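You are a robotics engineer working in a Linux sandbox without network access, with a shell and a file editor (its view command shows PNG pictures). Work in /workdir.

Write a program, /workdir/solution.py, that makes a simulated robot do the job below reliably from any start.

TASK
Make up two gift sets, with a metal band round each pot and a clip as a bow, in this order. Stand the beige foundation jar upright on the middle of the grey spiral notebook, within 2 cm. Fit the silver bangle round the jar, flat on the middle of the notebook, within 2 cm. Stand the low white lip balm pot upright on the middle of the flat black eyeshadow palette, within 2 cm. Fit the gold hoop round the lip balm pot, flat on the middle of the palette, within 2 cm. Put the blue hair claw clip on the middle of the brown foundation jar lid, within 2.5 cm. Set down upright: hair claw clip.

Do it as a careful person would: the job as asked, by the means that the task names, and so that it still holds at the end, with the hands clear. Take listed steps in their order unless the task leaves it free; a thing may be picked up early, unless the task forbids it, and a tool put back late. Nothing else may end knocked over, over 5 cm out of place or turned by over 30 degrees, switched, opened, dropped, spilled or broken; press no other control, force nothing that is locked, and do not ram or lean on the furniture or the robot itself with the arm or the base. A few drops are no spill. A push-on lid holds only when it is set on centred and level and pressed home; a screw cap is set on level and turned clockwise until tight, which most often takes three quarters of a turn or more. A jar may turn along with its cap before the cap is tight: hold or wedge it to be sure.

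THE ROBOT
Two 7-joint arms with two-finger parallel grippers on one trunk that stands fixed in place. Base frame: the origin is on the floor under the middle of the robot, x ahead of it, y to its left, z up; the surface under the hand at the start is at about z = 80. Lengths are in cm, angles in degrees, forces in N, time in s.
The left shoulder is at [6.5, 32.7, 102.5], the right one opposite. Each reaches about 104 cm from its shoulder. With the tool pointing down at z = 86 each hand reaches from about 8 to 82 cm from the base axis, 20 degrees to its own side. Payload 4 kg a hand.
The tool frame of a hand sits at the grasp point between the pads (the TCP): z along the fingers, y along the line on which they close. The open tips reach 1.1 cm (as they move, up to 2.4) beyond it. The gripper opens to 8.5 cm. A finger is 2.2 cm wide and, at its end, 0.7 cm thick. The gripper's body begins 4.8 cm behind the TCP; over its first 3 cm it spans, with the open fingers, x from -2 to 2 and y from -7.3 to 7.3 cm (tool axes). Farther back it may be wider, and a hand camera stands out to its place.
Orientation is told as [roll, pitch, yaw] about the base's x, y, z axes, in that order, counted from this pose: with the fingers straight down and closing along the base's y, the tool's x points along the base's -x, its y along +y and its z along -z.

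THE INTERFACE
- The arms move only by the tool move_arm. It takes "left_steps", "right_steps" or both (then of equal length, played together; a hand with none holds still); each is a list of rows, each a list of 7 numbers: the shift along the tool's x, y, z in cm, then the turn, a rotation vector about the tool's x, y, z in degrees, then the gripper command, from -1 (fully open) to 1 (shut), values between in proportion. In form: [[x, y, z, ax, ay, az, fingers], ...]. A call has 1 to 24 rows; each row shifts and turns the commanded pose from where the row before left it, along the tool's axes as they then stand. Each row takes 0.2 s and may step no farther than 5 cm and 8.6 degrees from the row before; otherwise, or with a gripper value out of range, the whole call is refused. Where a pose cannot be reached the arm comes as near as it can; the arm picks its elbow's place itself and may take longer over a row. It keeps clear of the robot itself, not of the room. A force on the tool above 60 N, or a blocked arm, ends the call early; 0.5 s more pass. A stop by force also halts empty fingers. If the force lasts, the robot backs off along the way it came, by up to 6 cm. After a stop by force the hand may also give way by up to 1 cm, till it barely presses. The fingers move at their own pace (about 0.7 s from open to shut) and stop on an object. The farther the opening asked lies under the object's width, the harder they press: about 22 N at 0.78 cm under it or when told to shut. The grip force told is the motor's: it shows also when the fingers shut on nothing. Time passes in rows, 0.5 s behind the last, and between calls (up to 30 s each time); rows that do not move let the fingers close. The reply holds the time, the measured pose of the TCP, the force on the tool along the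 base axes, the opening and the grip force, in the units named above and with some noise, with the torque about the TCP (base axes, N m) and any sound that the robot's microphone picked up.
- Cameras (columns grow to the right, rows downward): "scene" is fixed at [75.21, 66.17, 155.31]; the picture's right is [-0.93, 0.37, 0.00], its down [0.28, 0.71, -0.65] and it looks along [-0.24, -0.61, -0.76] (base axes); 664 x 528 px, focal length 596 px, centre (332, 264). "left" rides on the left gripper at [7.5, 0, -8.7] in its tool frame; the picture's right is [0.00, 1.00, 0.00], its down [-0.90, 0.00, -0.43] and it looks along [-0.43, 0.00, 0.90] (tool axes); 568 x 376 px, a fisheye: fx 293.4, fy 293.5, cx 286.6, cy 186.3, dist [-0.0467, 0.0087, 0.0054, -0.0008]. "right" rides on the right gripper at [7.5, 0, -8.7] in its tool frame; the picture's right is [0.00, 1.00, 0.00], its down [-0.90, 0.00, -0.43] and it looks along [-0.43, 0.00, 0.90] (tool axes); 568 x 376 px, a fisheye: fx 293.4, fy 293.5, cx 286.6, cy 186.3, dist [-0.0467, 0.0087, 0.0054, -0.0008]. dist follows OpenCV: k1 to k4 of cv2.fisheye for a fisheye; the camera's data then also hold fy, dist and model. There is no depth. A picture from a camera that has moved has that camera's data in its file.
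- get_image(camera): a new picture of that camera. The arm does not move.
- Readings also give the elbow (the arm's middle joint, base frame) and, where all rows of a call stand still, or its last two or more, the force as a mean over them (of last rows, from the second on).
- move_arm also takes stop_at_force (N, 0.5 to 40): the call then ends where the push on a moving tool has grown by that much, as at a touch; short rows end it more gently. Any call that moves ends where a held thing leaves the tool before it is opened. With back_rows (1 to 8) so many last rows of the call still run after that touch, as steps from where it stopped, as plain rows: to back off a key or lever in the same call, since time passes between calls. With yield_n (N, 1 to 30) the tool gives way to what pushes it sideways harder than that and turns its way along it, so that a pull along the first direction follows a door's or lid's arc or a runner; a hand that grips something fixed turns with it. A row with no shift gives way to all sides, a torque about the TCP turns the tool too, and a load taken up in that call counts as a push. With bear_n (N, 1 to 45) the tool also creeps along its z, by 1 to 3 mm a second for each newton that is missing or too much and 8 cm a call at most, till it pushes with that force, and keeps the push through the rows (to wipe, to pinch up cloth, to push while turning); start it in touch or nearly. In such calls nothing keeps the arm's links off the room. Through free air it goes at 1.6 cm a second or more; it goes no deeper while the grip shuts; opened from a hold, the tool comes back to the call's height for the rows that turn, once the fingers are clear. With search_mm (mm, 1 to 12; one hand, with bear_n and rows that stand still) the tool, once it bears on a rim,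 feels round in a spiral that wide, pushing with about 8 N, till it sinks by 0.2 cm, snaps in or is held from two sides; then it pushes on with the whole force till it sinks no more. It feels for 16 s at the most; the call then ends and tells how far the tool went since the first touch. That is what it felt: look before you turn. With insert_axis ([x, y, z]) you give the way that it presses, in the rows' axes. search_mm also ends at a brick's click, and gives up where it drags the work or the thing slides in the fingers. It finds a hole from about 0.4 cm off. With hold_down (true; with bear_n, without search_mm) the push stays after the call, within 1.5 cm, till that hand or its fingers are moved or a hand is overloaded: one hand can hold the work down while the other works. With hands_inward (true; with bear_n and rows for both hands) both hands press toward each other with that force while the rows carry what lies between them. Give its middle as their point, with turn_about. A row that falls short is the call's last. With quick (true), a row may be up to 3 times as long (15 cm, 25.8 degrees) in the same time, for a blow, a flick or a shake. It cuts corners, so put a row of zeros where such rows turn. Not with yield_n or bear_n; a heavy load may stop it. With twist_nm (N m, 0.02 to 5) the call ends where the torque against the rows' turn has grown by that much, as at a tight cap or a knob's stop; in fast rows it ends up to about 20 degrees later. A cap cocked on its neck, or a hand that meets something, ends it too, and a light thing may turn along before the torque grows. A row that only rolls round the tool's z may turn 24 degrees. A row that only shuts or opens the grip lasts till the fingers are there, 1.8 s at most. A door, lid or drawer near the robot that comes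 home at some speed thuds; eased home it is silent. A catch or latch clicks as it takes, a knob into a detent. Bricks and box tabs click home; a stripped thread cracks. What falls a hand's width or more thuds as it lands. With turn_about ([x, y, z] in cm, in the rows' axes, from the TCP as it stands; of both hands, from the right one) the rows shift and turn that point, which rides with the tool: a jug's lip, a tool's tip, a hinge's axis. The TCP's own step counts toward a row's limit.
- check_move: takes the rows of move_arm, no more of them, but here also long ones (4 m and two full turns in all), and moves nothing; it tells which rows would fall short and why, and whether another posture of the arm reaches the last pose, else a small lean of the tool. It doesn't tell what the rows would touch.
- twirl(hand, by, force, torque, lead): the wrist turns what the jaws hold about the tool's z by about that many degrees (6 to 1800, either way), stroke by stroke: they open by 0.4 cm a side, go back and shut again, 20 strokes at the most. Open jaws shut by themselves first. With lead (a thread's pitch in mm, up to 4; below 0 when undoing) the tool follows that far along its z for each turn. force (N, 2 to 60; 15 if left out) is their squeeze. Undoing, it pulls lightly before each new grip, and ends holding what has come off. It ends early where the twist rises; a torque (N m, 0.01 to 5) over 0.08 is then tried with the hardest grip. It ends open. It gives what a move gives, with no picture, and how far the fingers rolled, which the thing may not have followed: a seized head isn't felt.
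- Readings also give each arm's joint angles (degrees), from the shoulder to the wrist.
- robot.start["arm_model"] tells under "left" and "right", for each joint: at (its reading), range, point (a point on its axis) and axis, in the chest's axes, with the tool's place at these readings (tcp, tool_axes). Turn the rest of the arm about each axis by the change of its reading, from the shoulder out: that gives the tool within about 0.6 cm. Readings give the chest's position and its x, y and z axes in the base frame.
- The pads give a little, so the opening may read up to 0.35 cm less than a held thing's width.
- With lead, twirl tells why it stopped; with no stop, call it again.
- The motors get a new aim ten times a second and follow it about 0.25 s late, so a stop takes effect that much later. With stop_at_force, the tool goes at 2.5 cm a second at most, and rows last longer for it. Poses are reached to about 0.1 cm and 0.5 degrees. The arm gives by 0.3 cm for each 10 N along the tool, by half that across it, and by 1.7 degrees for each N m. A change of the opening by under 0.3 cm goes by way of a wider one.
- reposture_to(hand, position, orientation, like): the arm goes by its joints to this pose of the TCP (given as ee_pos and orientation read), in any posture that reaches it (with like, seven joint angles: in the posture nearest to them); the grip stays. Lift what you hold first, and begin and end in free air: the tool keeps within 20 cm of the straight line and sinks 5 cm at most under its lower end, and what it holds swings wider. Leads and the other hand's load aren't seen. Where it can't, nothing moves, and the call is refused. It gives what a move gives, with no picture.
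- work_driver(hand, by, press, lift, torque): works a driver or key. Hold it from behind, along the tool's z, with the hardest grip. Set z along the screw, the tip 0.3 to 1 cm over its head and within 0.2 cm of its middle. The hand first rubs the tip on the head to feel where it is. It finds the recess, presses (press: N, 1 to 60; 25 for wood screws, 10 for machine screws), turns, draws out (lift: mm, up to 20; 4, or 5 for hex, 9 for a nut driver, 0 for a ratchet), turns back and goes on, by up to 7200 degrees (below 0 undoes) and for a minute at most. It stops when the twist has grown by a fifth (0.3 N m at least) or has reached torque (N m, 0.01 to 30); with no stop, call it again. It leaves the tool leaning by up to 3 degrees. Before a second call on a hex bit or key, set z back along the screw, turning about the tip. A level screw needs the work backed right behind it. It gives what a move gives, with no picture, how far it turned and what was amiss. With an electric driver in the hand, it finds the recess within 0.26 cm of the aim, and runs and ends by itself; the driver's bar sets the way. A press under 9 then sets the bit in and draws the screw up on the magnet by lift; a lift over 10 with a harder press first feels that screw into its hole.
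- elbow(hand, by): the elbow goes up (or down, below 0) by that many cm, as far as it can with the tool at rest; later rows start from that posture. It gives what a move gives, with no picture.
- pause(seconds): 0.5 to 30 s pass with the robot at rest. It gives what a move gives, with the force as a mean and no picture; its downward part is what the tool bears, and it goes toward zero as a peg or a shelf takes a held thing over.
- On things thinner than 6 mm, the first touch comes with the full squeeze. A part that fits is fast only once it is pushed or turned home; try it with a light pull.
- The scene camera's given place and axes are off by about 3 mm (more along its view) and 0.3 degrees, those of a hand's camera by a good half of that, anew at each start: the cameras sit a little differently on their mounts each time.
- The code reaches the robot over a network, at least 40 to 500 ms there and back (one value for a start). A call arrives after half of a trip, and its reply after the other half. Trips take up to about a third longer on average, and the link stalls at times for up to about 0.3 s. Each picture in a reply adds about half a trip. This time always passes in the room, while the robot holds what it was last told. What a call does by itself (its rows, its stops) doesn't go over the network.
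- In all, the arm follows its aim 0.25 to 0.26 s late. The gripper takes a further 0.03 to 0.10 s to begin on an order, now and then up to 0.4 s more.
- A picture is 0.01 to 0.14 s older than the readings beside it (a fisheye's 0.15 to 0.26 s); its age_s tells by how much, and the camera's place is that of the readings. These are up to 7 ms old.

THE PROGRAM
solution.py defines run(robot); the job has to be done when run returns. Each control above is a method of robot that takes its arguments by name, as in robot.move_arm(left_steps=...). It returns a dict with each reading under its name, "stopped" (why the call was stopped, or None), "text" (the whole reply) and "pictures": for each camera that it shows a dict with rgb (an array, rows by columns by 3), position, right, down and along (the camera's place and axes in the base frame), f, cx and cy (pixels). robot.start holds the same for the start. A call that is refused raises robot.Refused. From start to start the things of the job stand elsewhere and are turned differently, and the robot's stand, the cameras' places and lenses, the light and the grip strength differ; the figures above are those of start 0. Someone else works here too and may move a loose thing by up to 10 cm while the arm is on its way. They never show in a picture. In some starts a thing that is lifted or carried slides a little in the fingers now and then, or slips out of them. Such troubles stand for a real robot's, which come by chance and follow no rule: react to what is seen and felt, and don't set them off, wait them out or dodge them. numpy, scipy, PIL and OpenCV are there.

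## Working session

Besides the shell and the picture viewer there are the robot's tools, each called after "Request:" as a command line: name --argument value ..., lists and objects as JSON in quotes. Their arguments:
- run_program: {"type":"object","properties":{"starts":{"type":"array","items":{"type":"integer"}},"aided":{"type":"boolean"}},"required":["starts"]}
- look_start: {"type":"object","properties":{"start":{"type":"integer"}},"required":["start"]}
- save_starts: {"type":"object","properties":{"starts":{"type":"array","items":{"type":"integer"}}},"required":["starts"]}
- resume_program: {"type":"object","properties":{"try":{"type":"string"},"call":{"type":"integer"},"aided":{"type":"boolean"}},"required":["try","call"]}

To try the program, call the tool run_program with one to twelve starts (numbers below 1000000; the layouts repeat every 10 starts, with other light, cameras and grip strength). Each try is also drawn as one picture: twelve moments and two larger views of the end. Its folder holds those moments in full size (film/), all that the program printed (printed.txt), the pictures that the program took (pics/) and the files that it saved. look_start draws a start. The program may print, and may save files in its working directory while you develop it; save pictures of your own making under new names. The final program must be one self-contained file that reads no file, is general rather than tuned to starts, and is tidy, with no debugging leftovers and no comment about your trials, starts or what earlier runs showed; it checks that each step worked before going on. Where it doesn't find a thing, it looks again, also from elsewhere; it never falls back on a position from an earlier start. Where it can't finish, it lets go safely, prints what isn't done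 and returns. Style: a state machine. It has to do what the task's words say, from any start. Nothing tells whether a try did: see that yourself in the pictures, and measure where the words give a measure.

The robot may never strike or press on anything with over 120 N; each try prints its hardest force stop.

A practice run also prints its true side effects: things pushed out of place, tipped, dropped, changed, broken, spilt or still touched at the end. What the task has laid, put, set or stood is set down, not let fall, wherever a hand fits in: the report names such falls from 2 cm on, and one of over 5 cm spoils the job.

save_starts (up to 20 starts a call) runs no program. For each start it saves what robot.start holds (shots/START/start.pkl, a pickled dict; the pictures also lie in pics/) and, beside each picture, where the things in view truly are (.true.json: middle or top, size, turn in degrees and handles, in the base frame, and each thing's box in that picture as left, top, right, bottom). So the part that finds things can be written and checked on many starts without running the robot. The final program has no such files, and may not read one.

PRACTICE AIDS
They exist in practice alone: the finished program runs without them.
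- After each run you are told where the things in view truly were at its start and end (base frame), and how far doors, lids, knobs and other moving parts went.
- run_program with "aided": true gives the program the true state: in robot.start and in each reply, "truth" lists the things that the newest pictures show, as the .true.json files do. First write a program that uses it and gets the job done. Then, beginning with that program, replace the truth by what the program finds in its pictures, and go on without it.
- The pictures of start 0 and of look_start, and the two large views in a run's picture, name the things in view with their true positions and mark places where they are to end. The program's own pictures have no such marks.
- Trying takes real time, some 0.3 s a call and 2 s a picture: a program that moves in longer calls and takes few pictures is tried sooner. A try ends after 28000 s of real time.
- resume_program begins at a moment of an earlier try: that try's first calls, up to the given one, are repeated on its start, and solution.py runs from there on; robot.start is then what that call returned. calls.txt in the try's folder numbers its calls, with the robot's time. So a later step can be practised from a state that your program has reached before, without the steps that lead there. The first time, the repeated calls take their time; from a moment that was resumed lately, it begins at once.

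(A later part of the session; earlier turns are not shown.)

```bash
cd /workdir/dev; wc -l src/*.py; cat build.sh; cat src/a_base.py
```

```text
  256 src/a_base.py
  253 src/b_see.py
  372 src/c_world.py
  500 src/d_job.py
   35 src/z_drop.py
   60 src/z_tail.py
 1476 total
#!/bin/bash
# build.sh [dev|final|drop PLANFILE]  -> /workdir/solution.py ; always refreshes dev/sol.py (no tail)
cd /workdir/dev
cat src/a_base.py src/b_see.py src/c_world.py src/d_job.py > sol.py
if [ "$1" = dev ]; then cat sol.py src/z_tail.py > ../solution.py; elif [ "$1" = final ]; then cp sol.py ../solution.py
elif [ "$1" = drop ]; then cat sol.py src/z_tail.py src/z_drop.py $2 > ../solution.py; fi
"""Makes up two gift sets: each a pot on a flat base with a metal band round it, and a clip.

The left arm does the work. Its hand camera finds the table, maps what stands on it and finds
the things of the job. A state machine then takes each step through finding, gripping, carrying,
putting and checking. Lengths are in cm, angles in degrees, places in the robot's base frame.
"""
import copy
import itertools
from collections import Counter, namedtuple
from enum import Enum, auto

import cv2
import numpy as np
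from scipy import ndimage, sparse
from scipy.spatial.transform import Rotation

UP = np.array([0.0, 0.0, 1.0])
TABLE = 80.0


# ---------------------------------------------------------------------------- geometry

def ramp(x, low, high):
    """0 at low, 1 at high, straight in between and flat beyond."""
    return np.clip((x - low) / (high - low), 0, 1)


def sin(angle):
    return np.sin(np.radians(angle))


def cos(angle):
    return np.cos(np.radians(angle))


def toward(heading):
    return np.array([cos(heading), sin(heading), 0.0])


def bearing(vector):
    return np.degrees(np.arctan2(vector[..., 1], vector[..., 0]))


def apart(a, b):
    """The distance between points as seen from above."""
    return np.linalg.norm((a - b)[..., :2], axis=-1)


def at_height(point, z):
    return np.array([point[0], point[1], z])


def tipped_axes(up):
    """The room's axes, as rows, after the shortest turn that takes its z to up."""
    x, y, z = np.moveaxis(up, -1, 0)
    rows = [[1 - x * x / (1 + z), -x * y / (1 + z), -x],
            [-x * y / (1 + z), 1 - y * y / (1 + z), -y], [x, y, z]]
    return np.moveaxis(np.array(rows), (0, 1), (-2, -1))


def lattice(centre, half, step, axes=np.eye(3)):
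    """A grid of points round centre, in the plane of the first two rows of axes."""
    a, b = (np.arange(-round(h / step), round(h / step) + 1) * step
            for h in np.broadcast_to(half, 2))
    return (centre + a[:, None, None] * axes[0] + b[None, :, None] * axes[1]).astype(np.float32)


def box_points(box, step):
    """Points on the faces of a box (x0, x1, y0, y1, z0, z1)."""
    low, high = np.array(box[::2]), np.array(box[1::2])
    lines = [np.linspace(a, b, int(np.ceil((b - a) / step)) + 1) for a, b in zip(low, high)]
    points = np.stack(np.meshgrid(*lines, indexing='ij'), -1).reshape(-1, 3)
    return points[((points == low) | (points == high)).any(1)]


# ---------------------------------------------------------------------------- the things
# A colour is told from a pixel's lightness and its red and blue excess over green.

def maroon(light, red, blue):
    return (ramp(red, 0.08, 0.25) * ramp(light, 0.65, 0.45) * ramp(blue, -0.25, -0.1)
            * ramp(blue - 0.4 * red, 0.08, 0.0))


def white(light, red, blue):
    return ramp(light, 0.4, 0.7) * ramp(np.hypot(red, blue), 0.14, 0.07)


def pale_blue(light, red, blue):
    return (ramp(blue, 0.06, 0.13) * ramp(red - 0.1 * blue, 0.03, -0.01)
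            * ramp(red, -0.14, -0.09) * ramp(light, 0.2, 0.3))


def slate(light, red, blue):
    return (ramp(blue - red, 0.01, 0.045) * ramp(blue - red, 0.25, 0.17) * ramp(red, 0.04, 0.01)
            * ramp(light, 0.25, 0.35) * ramp(light, 0.92, 0.82))


def black(light, red, blue):
    return ramp(light, 0.5, 0.28) * ramp(np.hypot(red, blue), 0.25, 0.12)


def gold(light, red, blue):
    return ramp(red - blue, 0.06, 0.25) * ramp(blue, -0.02, -0.08)


def silver(light, red, blue):
    return ramp(np.hypot(red, blue), 0.14, 0.07) * ramp(light, 0.97, 0.85)


# face: the height of the outline that is seen; blind: the share of an outline's score that does
# not hang on colour (for glare); sure: the least score of a sighting; rim: what sticks out round
# the outline.
Looks = namedtuple('Looks', 'colour face blind sure rim', defaults=[0.0])
# opening: of the fingers before the grip; depth: of the grip behind the fingertips;
# gap: between the fingertips and what the thing stands on; tilts: of the hand, best first.
Grip = namedtuple('Grip', 'opening depth gap tilts')


class Thing(namedtuple('Thing', 'name form length width height looks grip', defaults=[None])):
    """A thing of the job. Its place is the middle of its foot; its length lies along its yaw."""

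    @property
    def round(self):
        return self.form in ('pot', 'band')

    @property
    def radius(self):
        return self.width / 2 if self.round else np.hypot(self.length, self.width) / 2

    def outside(self, offsets, yaw):
        """How far points, given from the middle, lie outside the outline."""
        x, y = offsets[..., 0], offsets[..., 1]
        if self.round:
            return np.hypot(x, y) - self.radius
        return np.maximum(abs(x * cos(yaw) + y * sin(yaw)) - self.length / 2,
                          abs(y * cos(yaw) - x * sin(yaw)) - self.width / 2)

    def hull(self, yaw):
        """Points round the foot and the top, given from the middle of the foot."""
        rays = np.array([toward(angle) for angle in range(0, 360, 10)])
        if self.round:
            foot = rays * self.radius
        else:
            scale = np.maximum(abs(rays @ toward(yaw)) / self.length,
                               abs(rays @ toward(yaw + 90)) / self.width)
            foot = rays / (2 * scale[:, None])
        return np.vstack([foot, foot + self.height * UP])


NOTEBOOK = Thing('spiral notebook', 'mat', 22.2, 17.1, 1.1, Looks(slate, 1.1, 0.2, 0.3, 1.1))
PALETTE = Thing('eyeshadow palette', 'mat', 11.0, 7.0, 1.5, Looks(black, 1.4, 0.2, 0.22, 0.2))
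JAR = Thing('foundation jar', 'pot', 4.7, 4.7, 6.0, Looks(maroon, 5.9, 0.5, 0.3),
            Grip(6.0, 1.9, 1.8, (32, 38, 26, 20, 44)))
POT = Thing('lip balm pot', 'pot', 4.5, 4.5, 2.6, Looks(white, 2.5, 0.0, 0.28),
            Grip(5.6, 1.1, 0.35, (38, 32, 26, 20, 44)))
BANGLE = Thing('bangle', 'band', 7.4, 7.4, 0.5, Looks(silver, 0.25, 0.75, 0.28),
               Grip(8.5, 0.0, 0.0, (0, 5, 10, 15, 20, 25, 30, 35, 40)))
HOOP = Thing('hoop', 'band', 6.0, 6.0, 0.3, Looks(gold, 0.15, 0.4, 0.25),
             Grip(7.2, 0.0, 0.0, (0, 5, 10, 15, 20, 25, 30, 35, 40)))
CLIP = Thing('hair claw clip', 'clip', 4.1, 2.4, 3.2, Looks(pale_blue, 2.0, 0.0, 0.38),
             Grip(4.2, 1.2, 0.3, (15, 22, 8, 30, 38)))
THINGS = (NOTEBOOK, PALETTE, BANGLE, HOOP, JAR, CLIP, POT)

# host: what the thing goes on or round; seat: what it rests on; within: of the seat's middle.
Step = namedtuple('Step', 'thing host seat within words')
STEPS = (Step(JAR, NOTEBOOK, NOTEBOOK, 1.4, 'stand the foundation jar on the notebook'),
         Step(BANGLE, JAR, NOTEBOOK, 1.7, 'fit the bangle round the jar'),
         Step(POT, PALETTE, PALETTE, 1.4, 'stand the lip balm pot on the palette'),
         Step(HOOP, POT, PALETTE, 1.7, 'fit the hoop round the lip balm pot'),
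         Step(CLIP, JAR, JAR, 1.5, 'put the hair claw clip on the lid of the jar'))


class Place(namedtuple('Place', 'foot yaw score up', defaults=[0.0, 0.0, UP])):
    """Where a thing is, how well it was seen there, and which way its top faces."""

    @property
    def leans(self):
        return self.up[2] < 1

    def pitch(self, heading):
        """By how much the thing's side toward a heading is raised."""
        return np.degrees(np.arctan2(-self.up @ toward(heading), self.up[2]))

    def hull(self, thing):
        return self.foot + thing.hull(self.yaw) @ tipped_axes(self.up)


# ---------------------------------------------------------------------------- the hand

SHOULDER = np.array([6.5, 32.7, 102.5])
UPPER_ARM, FOREARM, WRIST_TO_TCP = 42.1, 31.4, 31.0
FARTHEST = 92
WIDEST = 8.5
CAMERA = np.array([7.5, 0.0, -8.7])
PALM = (-1.9, 1.9, -2.6, 2.6, -9.0, -4.8)
BULK = ((-3.8, 3.8, -3.8, 3.8, -14.0, -8.5), (-4.5, 4.5, -4.5, 4.5, -36.0, -14.0),
        (-5.4, -3.2, -1.5, 1.5, -12.2, -8.5), (3.7, 9.8, -1.3, 1.3, -11.8, -8.4),
        (3.7, 8.0, -4.5, 4.5, -16.5, -13.7))


def tip_depth(opening):
    """How far the fingertips reach beyond the TCP; they swing forward as they shut."""
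    return np.sqrt(5.75 ** 2 - (opening / 2 - 0.55) ** 2) - 3.32


def finger_boxes(opening):
    y, z = opening / 2, tip_depth(opening)
    one = [(-1.1, 1.1, y, y + 0.85, z - 1.9, z),
           (-1.1, 1.1, y, y + 1.3, z - 3.8, z - 1.9),
           (-1.9, 1.9, y + 0.4, y + 3.1, z - 5.6, z - 3.8),
           (-1.9, 1.9, 0.5 * y + 1.0, max(y + 3.1, 6.3), -9.0, z - 5.6)]
    return one + [(x0, x1, -y1, -y0, z0, z1) for x0, x1, y0, y1, z0, z1 in one] + [PALM]


def hand_points(opening):
    """Points all over the hand, its camera and the wrist, in the tool frame."""
    return np.vstack([box_points(box, 0.6) for box in finger_boxes(opening)]
                     + [box_points(box, 1.1) for box in BULK])


class Stance(namedtuple('Stance', 'position heading tilt')):
    """A pose of the hand: the fingers point down, tilted toward the heading, camera in front."""

    @property
    def axes(self):
        ahead = toward(self.heading)
        x = cos(self.tilt) * ahead + sin(self.tilt) * UP
        z = sin(self.tilt) * ahead - cos(self.tilt) * UP
        return np.column_stack([x, np.cross(z, x), z])

    @classmethod
    def bringing(cls, offset, point, heading, tilt):
        """The stance that brings a point of the tool frame to a point of the room."""
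        return cls(point - cls(None, heading, tilt).axes @ offset, heading, tilt)

    def moved(self, by):
        return self._replace(position=self.position + by)

    def backed(self, back, up):
        return self.moved(up * UP - back * toward(self.heading))

    def placed(self, points):
        return self.position + points @ self.axes.T

    def strain(self):
        """A cost for being near the end of the reach or of the wrist's range."""
        along = self.axes[:, 2]
        line = self.position - WRIST_TO_TCP * along - SHOULDER
        span = np.linalg.norm(line, axis=-1)
        corner = (FOREARM ** 2 + span ** 2 - UPPER_ARM ** 2) / (2 * FOREARM * span)
        slope = np.degrees(np.arcsin(line[..., 2] / span) - np.arccos(np.clip(corner, -1, 1)))
        turn = self.heading - bearing(line)
        bend = np.degrees(np.arccos(cos(slope) * cos(turn) * sin(self.tilt)
                                    - sin(slope) * cos(self.tilt)))
        return (ramp(span, 68, 71.5) + 20 * np.maximum(span - 71.5, 0) + 20 * ramp(span, 31, 26)
                + ramp(bend, 25, 5) + 20 * ramp(bend, 100, 115) + 20 * ramp(abs(turn), 120, 160))
```

```bash
cd /workdir/dev; cat src/b_see.py
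```

```text
# ---------------------------------------------------------------------------- seeing

def blur(image, sigma):
    return cv2.GaussianBlur(image, (0, 0), sigma)


def shades(rgb):
    light = rgb.mean(-1)
    red, blue = ((rgb[..., k] - rgb[..., 1]) / (light + 0.03) for k in (0, 2))
    return light, red, blue


def colour_cast(pixels, level):
    """The camera's tint, from the bright and nearly grey pixels of a picture of the table."""
    light = pixels.mean(1)
    plain = (pixels.max(1) < 0.98) & (light > 0.8 * level) & (np.ptp(pixels, 1) < 0.15 * light)
    return np.median(pixels[plain] / light[plain, None], 0) if plain.sum() > 1000 else np.ones(3)


class View:
    """A white-balanced picture of the hand camera; `clear` marks what nothing known hides."""

    def __init__(self, picture, stance, opening, cast):
        self.stance, self.opening = stance, opening
        self.origin = np.array(picture['position'], np.float32)
        self.axes = np.array([picture[key] for key in ('right', 'down', 'along')], np.float32)
        self.focal = np.array([picture['f'], picture['fy']], np.float32)
        self.centre = np.array([picture['cx'], picture['cy']], np.float32)
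        self.distortion = [float(k) for k in picture['dist']]
        rgb = np.asarray(picture['rgb'], np.float32) / 255
        rows, columns = np.indices(rgb.shape[:2])
        self.clear = np.hypot(columns - self.centre[0], rows - self.centre[1]) < self.focal[0]
        fingers = [stance.placed(box_points(box, 1.0)) for box in finger_boxes(opening)]
        self.clear = self.without(fingers).clear
        pixels = rgb[self.clear]
        level = np.percentile(pixels.mean(1), 90)
        self.cast = colour_cast(pixels, level) if cast is None else cast
        balanced = np.minimum(rgb / (self.cast * level), 1).astype(np.float32)
        self.rgb = np.where(rgb > 0.98, balanced.max(-1, keepdims=True), balanced)

    def pixel(self, points):
        rays = (np.asarray(points, np.float32) - self.origin) @ self.axes.T
        off_axis = np.hypot(rays[..., 0], rays[..., 1]) + 1e-6
        angle = np.minimum(np.arctan2(off_axis, rays[..., 2]), 1.5)
        square, (k1, k2, k3, k4) = angle * angle, self.distortion
        bent = angle * (1 + square * (k1 + square * (k2 + square * (k3 + square * k4))))
        return self.centre + self.focal * rays[..., :2] * (bent / off_axis)[..., None]

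    def sample(self, image, points):
        pixels = self.pixel(points)
        return cv2.remap(image.astype(np.float32), pixels[..., 0], pixels[..., 1], cv2.INTER_LINEAR)

    def without(self, shapes):
        """This view with convex shapes, each given by points, masked out."""
        hidden = np.zeros(self.clear.shape, np.uint8)
        for shape in shapes:
            outline = cv2.convexHull(np.round(self.pixel(shape)).astype(np.int32))
            cv2.fillConvexPoly(hidden, outline, 1)
        view = copy.copy(self)
        view.clear = self.clear & (cv2.dilate(hidden, np.ones((7, 7), np.uint8)) == 0)
        return view

    def correct(self, offset):
        """Shifts the camera on its mount by an offset in the tool frame."""
        self.origin = (self.origin + self.stance.axes @ offset).astype(np.float32)

    def bare_table(self, strict=False):
        """The pixels of large, even, white patches; if strict, of the largest alone."""
        light, red, blue = shades(blur(self.rgb, 0.8))
        dimmest, steepest = (0.68, 0.012) if strict else (0.62, 0.03)
        mask = (self.clear & (light > dimmest) & (np.hypot(red, blue) < 0.06)
                & (np.hypot(*np.gradient(light)) < steepest))
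        labels, _ = ndimage.label(ndimage.binary_opening(mask, np.ones((3, 3))))
        areas = np.bincount(labels.ravel())
        areas[0] = 0
        return (areas >= max(300, areas.max() if strict else 0))[labels]


def camera_offset(views):
    """How the camera sits off its given place, from where it shows the fingers' edges."""
    across_sight = np.array([[0.79, 0, 0.61], [0, 1, 0]])
    offsets = lattice(np.zeros(3), 0.5, 0.02, across_sight).reshape(-1, 1, 3)
    contrast = 0
    for view in views:
        y, z = view.opening / 2, tip_depth(view.opening)
        edges = []
        for side in (1, -1):
            edges += [(x, side * y, z, 0, -side, 0) for x in np.linspace(-0.9, 0.6, 6)]
            edges += [(-1.1, side * y, z - d, 0, -side, 0) for d in np.linspace(0.4, 2.5, 4)]
            edges += [(1.1, side * (y + d), z - 0.2, 1, 0, 0) for d in np.linspace(0.2, 0.6, 6)]
        points, outward = np.hsplit(np.array(edges), 2)
        beside, finger = (view.sample(view.rgb.mean(-1), view.stance.placed(points + d - offsets))
                          for d in (0.05 * outward, -0.05 * outward))
        contrast = contrast + np.maximum(beside - finger, 0).mean(1)
    weights = np.maximum(contrast - 0.93 * contrast.max(), 0)
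    return weights @ offsets[:, 0] / weights.sum()


def edge_directions(image, sigma, spread):
    """Cosine and sine of twice the direction across the edges, fading where there are none."""
    gx, gy = np.gradient(blur(image, sigma), axis=(0, 1))
    straight, slanted, energy = (blur(product.sum(-1), spread) for product in
                                 (gx * gx - gy * gy, 2 * gx * gy, gx * gx + gy * gy))
    size = 2 * round(2.5 * max(sigma, spread)) + 1
    energy = cv2.dilate(energy, np.ones((size, size))) + 3 * (0.008 / sigma) ** 2
    return straight / energy, slanted / energy


def evidence(views, points, step, colour):
    """What views show on a lattice: two fields of edge direction, the colour, and what is seen."""
    total = np.zeros(points.shape[:2] + (4,), np.float32)
    for view in views:
        distance = np.linalg.norm(points - view.origin, axis=-1)
        clear = (view.sample(view.clear, points) > 0.99).astype(np.float32)
        weight = cv2.erode(clear, np.ones((3, 3))) * (30 / distance) ** 2
        if not weight.any():
            continue
        grain = float(np.median(distance[weight > 0]) / view.focal[0])
        image = view.sample(blur(view.rgb, max(0.5, 0.4 * step / grain)), points)
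        directions = edge_directions(image, max(grain / step, 0.7), 0.7)
        fields = (*directions, colour(*shades(image)), clear)
        total += np.dstack(fields) * weight[..., None]
    return [total[..., k] / (total[..., 3] + 1e-6) for k in range(4)]


def match(thing, fields, step, yaw):
    """For each point of a lattice, how well the evidence fits the thing with its middle there."""
    straight, slanted, colour, seen = fields
    distance = thing.outside(lattice(np.zeros(3), thing.radius + 1.3, step), yaw)
    nx, ny = np.gradient(distance / step)

    def line(at):
        return np.exp(-0.5 * ((distance - at) / (0.6 * step)) ** 2)

    def total(field, kernel):
        return cv2.filter2D(field, -1, kernel.astype(np.float32), borderType=cv2.BORDER_CONSTANT)

    def count(kernel):
        return np.maximum(total(seen, kernel), 0.4 * kernel.sum())

    if thing.form == 'band':
        wire = thing.height
        rim = line(0.04) + line(-wire - 0.04)
        inner, outer = line(-wire / 2), line(0.5) + line(-wire - 0.5)
    else:
        rim, inner, outer = line(0), distance < 0, (distance > 0.2) & (distance < 1.2)
    inside, outside = (total(colour, kernel) / count(kernel) for kernel in (inner, outer))
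    if thing.form == 'clip':
        return inside - outside
    edge = total(straight, rim * (nx * nx - ny * ny)) + total(slanted, rim * 2 * nx * ny)
    edge, blind = edge / count(rim), thing.looks.blind
    if thing.form == 'band':
        return edge * (blind + (1 - blind) * ramp(inside - outside, 0, 0.5))
    return edge * (blind + (1 - blind) * inside) + 0.2 * (inside - outside)


def best_match(thing, views, centre, half, step, yaws, allowed=None, axes=np.eye(3)):
    """The place, within half of centre in the plane of axes, at which the thing fits best."""
    border = int((thing.radius + 1.3) / step)
    feet = lattice(centre, half + border * step, step, axes)
    valid = np.pad(np.ones(np.array(feet.shape[:2]) - 2 * border, bool), border)
    if allowed:
        valid &= allowed(feet)
    best = Place(centre, yaws[0], -1.0)
    if not valid.any():
        return best
    crop = tuple(slice(span.start - border, span.stop + border)
                 for span in ndimage.find_objects(valid.astype(int))[0])
    feet, valid = feet[crop], valid[crop]
    face = (thing.looks.face * axes[2]).astype(np.float32)
    fields = evidence(views, feet + face, step, thing.looks.colour)
    for yaw in yaws:
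        scores = np.where(valid, match(thing, fields, step, yaw), -1)
        peak = np.unravel_index(scores.argmax(), scores.shape)
        if scores[peak] > best.score:
            best = Place(feet[peak].astype(float), yaw, float(scores[peak]))
    return best


def locate(thing, views, centre, half, allowed=None, yaw=None):
    """Finds a thing that stands at the height of centre: first coarsely, then finely."""
    coarse, fine, turn = {'mat': (0.5, 0.15, 5), 'clip': (0.3, 0.06, 15)}.get(thing.form,
                                                                             (0.15, 0.05, 0))
    if thing.round:
        yaws, nudges = [yaw or 0], np.zeros(1)
    else:
        yaws = np.arange(0, 180, turn) if yaw is None else yaw + turn * np.arange(-2, 3)
        nudges = turn * np.linspace(-0.8, 0.8, 9)
    rough = best_match(thing, views, centre, half, coarse, yaws, allowed)
    if rough.score <= 0:
        return rough
    return best_match(thing, views, rough.foot, 2 * coarse, fine, rough.yaw + nudges)


def wires(band, poses, z, count):
    """Points along bands whose lowest points are at height z.

    poses: rows of x and y of the middle and x and y of the direction that the top faces.
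    """
    lean = np.minimum(np.hypot(poses[:, 2], poses[:, 3]), 0.99)
    radius = band.radius - band.height / 2
    middles = np.column_stack([poses[:, :2], z + band.height / 2 + radius * lean])
    axes = tipped_axes(np.column_stack([poses[:, 2:], np.sqrt(1 - lean ** 2)]))
    circle = radius * np.array([toward(angle) for angle in np.arange(count) * 360 / count])
    return (middles[:, None] + circle @ axes).astype(np.float32)


def fit_leaning(band, views, poses, z):
    """Refines guesses at the pose of a leaning band; gives the place that fits best."""
    sights = []
    for view in views:
        wire = band.height * view.focal[0] / np.linalg.norm(view.origin - [*poses[0, :2], z])
        sights.append(np.dstack([*edge_directions(view.rgb, 1.0, 0.55 * wire), view.clear]))

    def score(points):
        agreement = seen = 0
        for view, sight in zip(views, sights):
            straight, slanted, clear = np.moveaxis(view.sample(sight, points), -1, 0)
            pixels = view.pixel(points)
            twice = 2 * bearing(np.roll(pixels, 1, 1) - np.roll(pixels, -1, 1))
            agreement += ((straight * cos(twice) - slanted * sin(twice)) * clear).mean(1)
            seen += clear.mean(1)
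        return agreement / np.maximum(seen, 0.6 * len(views))

    chance = np.random.default_rng(0)
    for spread in (0.3, 0.2, 0.12, 0.07, 0.04, 0.0):
        parts = np.array_split(poses, len(poses) // 20000 + 1)
        scores = np.concatenate([score(wires(band, part, z, 32)) for part in parts])
        best = poses[np.argsort(-scores)[:100]]
        jitter = chance.normal(0, spread, (3000, 4)) * (1, 1, 0.3, 0.3)
        poses = np.vstack([best, np.resize(best, jitter.shape) + jitter])
    points = wires(band, best[:1], z, 4)[0].astype(float)
    up = np.cross(points[0] - points[2], points[1] - points[3])
    up /= np.linalg.norm(up)
    foot = points.mean(0) - band.looks.face * up
    return best_match(band, views, foot, 0.2, 0.05, [0], axes=tipped_axes(up))._replace(up=up)


def clasp_direction(band, views, foot):
    """The direction from a band's middle to the one spot where its wire looks different."""
    rays = np.array([toward(angle) for angle in range(0, 360, 2)])
    radii = band.radius - band.height / 2 + np.linspace(-1, 1, 15) * (band.height / 2 + 0.15)
    points = foot + band.looks.face * UP + rays[:, None] * radii[:, None]
    oddness = 0
    for view in views:
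        strip = view.sample(view.rgb, points)
        before, after = (strip - np.roll(strip, shift, 0) for shift in (6, -6))
        odd = np.maximum(np.minimum(before, after), 0) - np.minimum(np.maximum(before, after), 0)
        clear = ndimage.minimum_filter1d(view.sample(view.clear, points).min(1), 13, mode='wrap')
        oddness = oddness + ndimage.uniform_filter1d(odd.mean((1, 2)), 3, mode='wrap') * clear
    return 2.0 * np.argmax(oddness)
```

```bash
cd /workdir/dev; cat src/c_world.py
```

```text
# ---------------------------------------------------------------------------- the table

CELL = 0.4
GRID = lattice(np.array([65.0, 15.0, TABLE]), (50, 60), CELL)
UNKNOWN = TABLE + 45
CLEARANCE = 1.2
MARGINS = np.array([0.0, 0.4, 0.8, 1.2, 2.0])
MARGIN_WEIGHTS = np.array([1.0, 0.4, 0.15, 0.06, 0.02])


def cell(points):
    index = np.round((points[..., :2] - GRID[0, 0, :2]) / CELL).astype(np.int32)
    return tuple(np.clip(index[..., k], 0, GRID.shape[k] - 1) for k in (0, 1))


def widened(heights, margin):
    reach = round(margin / CELL)
    disc = np.hypot(*np.mgrid[-reach:reach + 1, -reach:reach + 1]) <= reach + 0.3
    return cv2.dilate(heights, disc.astype(np.uint8))


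class Table:
    """The table top as a rectangle; `heading` points from its front edge to its back."""

    def __init__(self, views):
        bare = np.any([view.sample(view.bare_table(strict=True), GRID) > 0.9 for view in views], 0)
        labels, patches = ndimage.label(widened(bare.astype(np.uint8), 4))
        if not patches:
            raise Setback('no table is in sight')
        points = GRID[bare & (labels == 1 + np.argmax(np.bincount(labels[bare])[1:]))]

        def front_length(heading):
            depth = (points - SHOULDER) @ toward(heading)
            front = np.percentile(depth, 0.2)
            return np.sum(depth < front + 1) * (front > 15)

        self.heading = max(np.arange(-90, 90, 0.5), key=front_length)
        self.axes = np.array([toward(self.heading + 90), toward(self.heading)])
        self.low, self.high = np.percentile(points @ self.axes.T, (0.1, 99.9), 0)

    def point(self, along, back):
        """The point so far from the right end and so far behind the front edge."""
        return (self.low + (along, back)) @ self.axes + TABLE * UP

    def inset(self, points):
        """How far points lie inside the edges."""
        spots = points @ self.axes.T
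        return np.minimum(spots - self.low, self.high - spots).min(-1)

    def open_air(self, points):
        """Whether points lie on the robot's side of the table or close beside its ends."""
        back = points @ self.axes[1]
        inset = self.inset(points)
        return (back < self.low[1] + 1) | ((inset < 1) & (inset > -8) & (back < self.high[1] - 4))


class World:
    """What is known: the table, how high its clutter may stand, and where the things are."""

    def __init__(self, table):
        self.table = table
        self.clutter = np.where(table.open_air(GRID), TABLE, UNKNOWN).astype(np.float32)
        self.places = {}

    def carve(self, view):
        """Lowers the clutter wherever the view sees past it to the bare table."""
        cells = np.argwhere((self.clutter > TABLE) & (self.table.inset(GRID) > 0))
        levels = np.arange(0, min(36, view.origin[2] - TABLE - 5), 0.5, dtype=np.float32)
        points = GRID[tuple(cells.T)][:, None] + levels[:, None] * UP.astype(np.float32)
        stretch = (view.origin[2] - TABLE) / (view.origin[2] - points[..., 2:])
        hits = view.origin + (points - view.origin) * stretch
        bare = view.bare_table()
        free = np.vstack([view.sample(bare, part) for part in np.array_split(points, 4)]) > 0.5
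        free &= self.table.inset(hits) > 0
        lowest = np.where(free.any(1), TABLE + levels[free.argmax(1)], UNKNOWN)
        self.clutter[tuple(cells.T)] = np.minimum(self.clutter[tuple(cells.T)], lowest)

    def outside(self, thing, points):
        place = self.places[thing]
        return thing.outside(points - place.foot, place.yaw)

    def note(self, thing, place):
        self.places[thing] = place
        self.clutter[self.outside(thing, GRID) < thing.looks.rim + 0.7] = TABLE

    def top(self, thing):
        return self.places[thing].foot + thing.height * UP

    def hull(self, thing):
        return self.places[thing].hull(thing)

    def heights(self, without=()):
        """The height of all that stands about, but for the things named."""
        clutter = ndimage.grey_opening(self.clutter, 3)
        heights = np.where(clutter > TABLE + 1, clutter + 0.5, clutter)
        tall = widened(np.where(clutter > TABLE + 12, clutter + 3, TABLE).astype(np.float32), 0.8)
        heights = np.maximum(heights, tall)
        for thing in set(self.places) - set(without):
            covered = self.outside(thing, GRID) < thing.looks.rim + 0.05
            heights[covered] = np.maximum(heights[covered], self.hull(thing)[:, 2].max())
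        return heights.astype(np.float32)

    def crowding(self, without=()):
        """A cost function for points that reach into things or into the margins round them."""
        heights = self.heights(without)
        layers = np.dstack([widened(heights, margin) for margin in MARGINS])

        def cost(points):
            depth = np.clip(layers[cell(points)] - points[:, 2:] - 0.1, 0, 1)
            return np.sqrt(depth.sum(0)) @ MARGIN_WEIGHTS

        return cost

    # -- finding

    def seats(self, thing):
        """The heights at which a thing may stand, each with a test for where it may."""
        others = [other for other in self.places if other is not thing]

        def on_table(points):
            free = (self.table.inset(points) > 0) & (apart(points, SHOULDER) < FARTHEST)
            for other in others:
                free &= self.outside(other, points) > 0
            return free

        yield TABLE, on_table
        for other in others:
            if thing.form != 'mat' and (other.form == 'mat' or (other, thing) == (JAR, CLIP)):
                yield self.top(other)[2], lambda points, seat=other: self.outside(seat, points) < 0

    def unhidden(self, thing, views):
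        """The views without the solid things that may stand before this one."""
        top = self.top(thing)[2] if thing in self.places else TABLE + thing.height
        solids = [self.hull(other) for other in self.places
                  if other is not thing and other.form in ('pot', 'clip')
                  and self.top(other)[2] > top and (other, thing) != (JAR, CLIP)]
        return [view.without(solids) for view in views]

    def leaning_places(self, band, views, centre, half):
        """For each seat, the best sighting of a band that stands on it and leans on something."""
        heights = self.heights([band])
        near, within = widened(heights, 0.8), -widened(-heights, 0.4)
        spots = lattice(centre, half, 0.5).reshape(-1, 3)
        spots = spots[self.table.inset(spots) > 0]
        leans = [sin(slope) * toward(heading)[:2] for slope in range(10, 75, 9)
                 for heading in np.arange(0, 360, 10 / sin(slope))]
        for z, _ in self.seats(band):
            poses = []
            for lean in leans:
                wire = wires(band, np.array([[0, 0, *lean]]), z, 16)[0]
                wire = wire[np.argsort(wire[:, 2])]
                cells = cell(spots[:, None] + wire)
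                touching = near[cells] > wire[:, 2] - 0.6
                rests = (touching[:, 0] & touching[:, 8:].any(1)
                         & (within[cells] < wire[:, 2] + 0.4).all(1))
                poses += [(*spot[:2], *lean) for spot in spots[rests]]
            if poses:
                yield fit_leaning(band, views, np.array(poses), z)

    def search(self, thing, views, centre, half):
        """Notes the best sighting of a thing round centre, if it is good enough."""
        views = self.unhidden(thing, views)
        best = max((locate(thing, views, at_height(centre, z), half, allowed)
                    for z, allowed in self.seats(thing)), key=lambda place: place.score)
        return self.accept(thing, best, thing.looks.sure)

    def confirm(self, thing, views):
        """Notes the exact place of a thing, if it still is about where it was."""
        last, views = self.places[thing], self.unhidden(thing, views)
        place = locate(thing, views, last.foot, 1.2, yaw=last.yaw)
        if thing.form == 'mat':
            # A mat that has been shifted along an edge still half fits its old place.
            shifted = locate(thing, views, last.foot, 11, lambda feet: self.table.inset(feet) > 1)
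            if shifted.score > max(1.3 * place.score, thing.looks.sure):
                place = shifted
        if place.score < min(thing.looks.sure, last.score):
            # A faint sighting tells that the thing is there, but not exactly where.
            return place.score >= 0.7 * thing.looks.sure
        return self.accept(thing, place, 0.7 * thing.looks.sure)

    def accept(self, thing, place, least):
        if place.score >= least:
            self.note(thing, place)
        return place.score >= least

    def track(self, thing, views):
        """Finds a thing where it was or, given views from several places, near there."""
        return self.confirm(thing, views) or (
            len(views) > 1 and self.search(thing, views, self.places[thing].foot, 14))

    def in_place(self, step):
        if not all(thing in self.places for thing in (step.thing, step.host, step.seat)):
            return False
        foot, middle = self.places[step.thing].foot, self.top(step.seat)
        return (abs(foot[2] - middle[2]) < 0.1 and apart(foot, middle) < step.within
                and apart(foot, self.top(step.host)) < step.within)

    # -- planning

    def viewpoint(self, point, height, opening, heading, used):
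        """A free stance from which the camera looks down on a point, away from the used places."""
        crowding, heights, hand = self.crowding(), self.heights(), hand_points(opening)
        ahead = bearing(point - SHOULDER)

        def cost(stance):
            camera = stance.placed(CAMERA)
            sight = np.linspace(at_height(point, point[2] + 7), camera, 30)
            return (5 * crowding(stance.moved(-2 * UP).placed(hand)) + stance.strain()
                    + 3 * np.any(heights[cell(sight)] > sight[:, 2])
                    + 0.05 * abs(apart(camera, point) - 3) + 0.004 * abs(stance.heading - heading)
                    + sum(2 * ramp(apart(camera, other), 9, 3) for other in used))

        return min((Stance.bringing(CAMERA, point + height * UP - back * toward(ahead + turn),
                                    ahead + turn, tilt)
                    for turn in range(-75, 76, 15) for tilt in (30, 40) for back in (3, 8, 14, 22)),
                   key=cost)

    def grasp(self, thing, goal):
        """The best stance in which to grip a thing and take it to goal, and its cost."""
        place, grip = self.places[thing], thing.grip
        crowding, hand = self.crowding([thing]), hand_points(grip.opening)
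        ahead = bearing(place.foot - SHOULDER)
        # A band is gripped across two flats of its twelve-sided wire, a clip across its jaws.
        first, pitch = {'band': (place.yaw + 15, 30), 'clip': (place.yaw, 180)}.get(thing.form, (0, 5))
        headings = ahead + (first - ahead) % pitch + np.arange(-180, 180, pitch)
        at_goal = {tilt: min(grasp_stance(thing, goal, bearing(goal - SHOULDER) + turn, tilt)
                             .moved(2 * UP).strain() for turn in range(-60, 61, 30))
                   for tilt in grip.tilts}

        def cost(stance):
            return (crowding(stance.placed(hand)) + stance.strain() + stance.moved(4 * UP).strain()
                    + at_goal[stance.tilt] + 0.1 * grip.tilts.index(stance.tilt)
                    + 0.003 * abs(stance.heading - ahead))

        best = min((grasp_stance(thing, place.foot, heading, tilt)
                    for heading in headings for tilt in grip.tilts), key=cost)
        return best, cost(best)

    def setting(self, hold, foot, entry, heading, without):
        """The best stance in which to set the held thing's foot down at a point.

        entry: how far back and how far up the hand stands before.
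        """
        crowding, hand = self.crowding(without), hand_points(hold.thing.grip.opening)
        ahead = bearing(foot - SHOULDER)

        def cost(stance):
            return 0.003 * abs(stance.heading - heading) + sum(
                crowding(pose.placed(hand)) + pose.strain() for pose in (stance, stance.backed(*entry)))

        return min((Stance.bringing(hold.foot, foot, ahead + turn, hold.tilt)
                    for turn in range(-120, 121, 5)), key=cost)

    def free_spot(self, thing, near):
        """A roomy point of the table or of a mat, close to near."""
        heights = self.heights([thing])
        levels = [TABLE] + [self.top(other)[2] for other in self.places if other.form == 'mat']
        flats = ((abs(heights - z) < 0.05) & (self.table.inset(GRID) > 0) for z in levels)
        room = sum(map(ndimage.distance_transform_edt, flats)) * CELL - thing.radius
        cost = (apart(GRID, near) + 100 * ramp(room, 2.5, 0)
                + 5 * np.maximum(apart(GRID, SHOULDER) - 68, 0))
        best = np.unravel_index(cost.argmin(), cost.shape)
        return at_height(GRID[best], heights[best]).astype(float)

    def route(self, start, goal, body, load=None):
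        """Stances from above start to above goal, over the low things and round the tall ones.

        body: points of the hand and its load in the tool frame. A load is kept just above the
        table, and taken round things rather than over them, so that it could not fall far.
        """
        heights = self.heights([load])
        tall = heights > TABLE + 20
        layers = np.dstack([widened(np.where(kind, heights, TABLE), margin)
                            for kind in (~tall, tall) for margin in (0.4, 2.0)])
        ends = np.column_stack(cell(np.array([start.position, goal.position])))
        if load:
            # Where the hand and its load are now there is room for them, margins or not.
            offsets, lows = underside(body @ start.axes.T)
            filled = (*(ends[0] + offsets).T, 0)
            layers[filled] = np.clip(start.position[2] + lows, TABLE, layers[filled])
        low = np.maximum(ends.min(0) - 36, 0)
        low += (ends[0] - low) % 2
        window = tuple(slice(a, b, 2) for a, b in zip(low, ends.max(0) + 37))
        spots, inset = GRID[window], self.table.inset(GRID[window])
        turns = int(np.ceil(np.abs(np.subtract(goal[1:], start[1:])).max() / 8))
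        attitudes = np.linspace(start[1:], goal[1:], turns + 1)
        spare = np.outer(np.arange(1, 4 if load else 1), (np.copysign(8, goal[1] - start[1]), 0))
        attitudes = np.vstack([attitudes[0] - spare[::-1], attitudes, attitudes[-1] + spare])
        levels, prices, grazes = [], [], []
        for heading, tilt in attitudes:
            narrow, wide, tall_narrow, tall_wide = lowest_levels(
                layers, window, body @ Stance(None, heading, tilt).axes.T)
            if load:
                # A step gets more room than flat ground, for a load that sinks in the fingers.
                climb = narrow - narrow.min()
                level = narrow + CLEARANCE + np.minimum(climb, 0.6)
                price = (1.5 * climb + 0.15 * (wide - narrow)
                         + 3 * ramp(inset, 6, 0) + 30 * ramp(inset, 0.3, -1.2))
            else:
                lowest = min(start.position[2], goal.position[2])
                level = np.maximum(np.minimum(wide, narrow + 3) + CLEARANCE, lowest)
                price = 0.2 * np.maximum(wide - lowest, 0)
            strain = Stance(np.dstack([spots[..., :2], level]), heading, tilt).strain()
            levels.append(level)
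            grazes.append(tall_narrow > level)
            prices.append(1 + price + strain + 10 * (tall_wide > level) + 300 * grazes[-1])
        levels, (first, last) = np.array(levels), (ends - low) // 2
        nodes = cheapest_path(np.array(prices), levels, (len(spare), *first),
                              (len(spare) + turns, *last))
        if np.array(grazes)[tuple(nodes[3:-3].T)].any():
            raise Setback('there is no free way for the hand')
        way = [start] + [Stance(spots[i, j], *attitudes[k]) for k, i, j in nodes[1:-1]] + [goal]
        along = ndimage.maximum_filter1d(levels[tuple(nodes.T)], 5, mode='nearest')
        along = np.minimum(np.maximum.accumulate(along), along + 1.5)
        way = [stance._replace(position=at_height(stance.position, z))
               for stance, z in zip(way, np.append(along, along[-1]))]
        return way[:-1:2] + way[-1:]


def grasp_stance(thing, foot, heading, tilt):
    """The stance in which the open fingers stand ready to shut on a thing."""
    grip, tip = thing.grip, tip_depth(thing.width)
    if thing.form == 'band':
        # Only the lower corners of tilted fingertips reach down to the wire.
        middle = np.clip(0.08 * cos(tilt) / max(sin(tilt), 0.01), 0.3, 1.1) - 1.1
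        stance = Stance.bringing(np.array([middle, 0, tip]), foot, heading, tilt)
        tip = tip_depth(grip.opening)
    else:
        stance = Stance.bringing(np.array([0, 0, tip - grip.depth]), foot, heading, tilt)
    z = foot[2] + grip.gap + tip * cos(tilt) + 1.1 * sin(tilt)
    return stance._replace(position=at_height(stance.position, z))


def underside(points):
    """The cells that points cover, as offsets, and the height of the lowest point in each."""
    points = points[np.argsort(points[:, 2])]
    offsets, lowest = np.unique(np.round(points[:, :2] / CELL).astype(int), axis=0,
                                return_index=True)
    return offsets, points[lowest, 2].astype(np.float32)


def lowest_levels(layers, window, points):
    """For each layer of heights, how low points, given from a cell of the window, may come."""
    offsets, lows = underside(points)
    border = abs(offsets).max()
    padded = np.pad(layers, ((border, border), (border, border), (0, 0)), mode='edge')
    levels = np.zeros_like(layers[window])
    for (i, j), z in zip(offsets + border, lows):
        shifted = padded[i:i + layers.shape[0], j:j + layers.shape[1]]
        np.maximum(levels, shifted[window] - z, out=levels)
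    return np.moveaxis(levels, -1, 0)


def cheapest_path(prices, levels, first, last):
    """The indices of the cheapest way through a lattice of (attitude, x, y) nodes."""
    index = np.arange(prices.size).reshape(prices.shape)
    edges = []
    for move in itertools.product((-1, 0, 1), repeat=3):
        here, there = (tuple(slice(max(0, sign * m), n + min(0, sign * m))
                             for m, n in zip(move, prices.shape)) for sign in (-1, 1))
        cost = (np.linalg.norm(move) * (prices[here] + prices[there]) / 2
                + abs(levels[here] - levels[there]))
        edges.append([cost.ravel(), index[here].ravel(), index[there].ravel()])
    costs, sources, targets = map(np.concatenate, zip(*edges))
    graph = sparse.csr_matrix((costs, (sources, targets)), (index.size, index.size))
    _, before = sparse.csgraph.dijkstra(graph, indices=index[first], return_predecessors=True)
    nodes = [index[last]]
    while nodes[-1] != index[first]:
        nodes.append(before[nodes[-1]])
    return np.column_stack(np.unravel_index(nodes[::-1], prices.shape))
```

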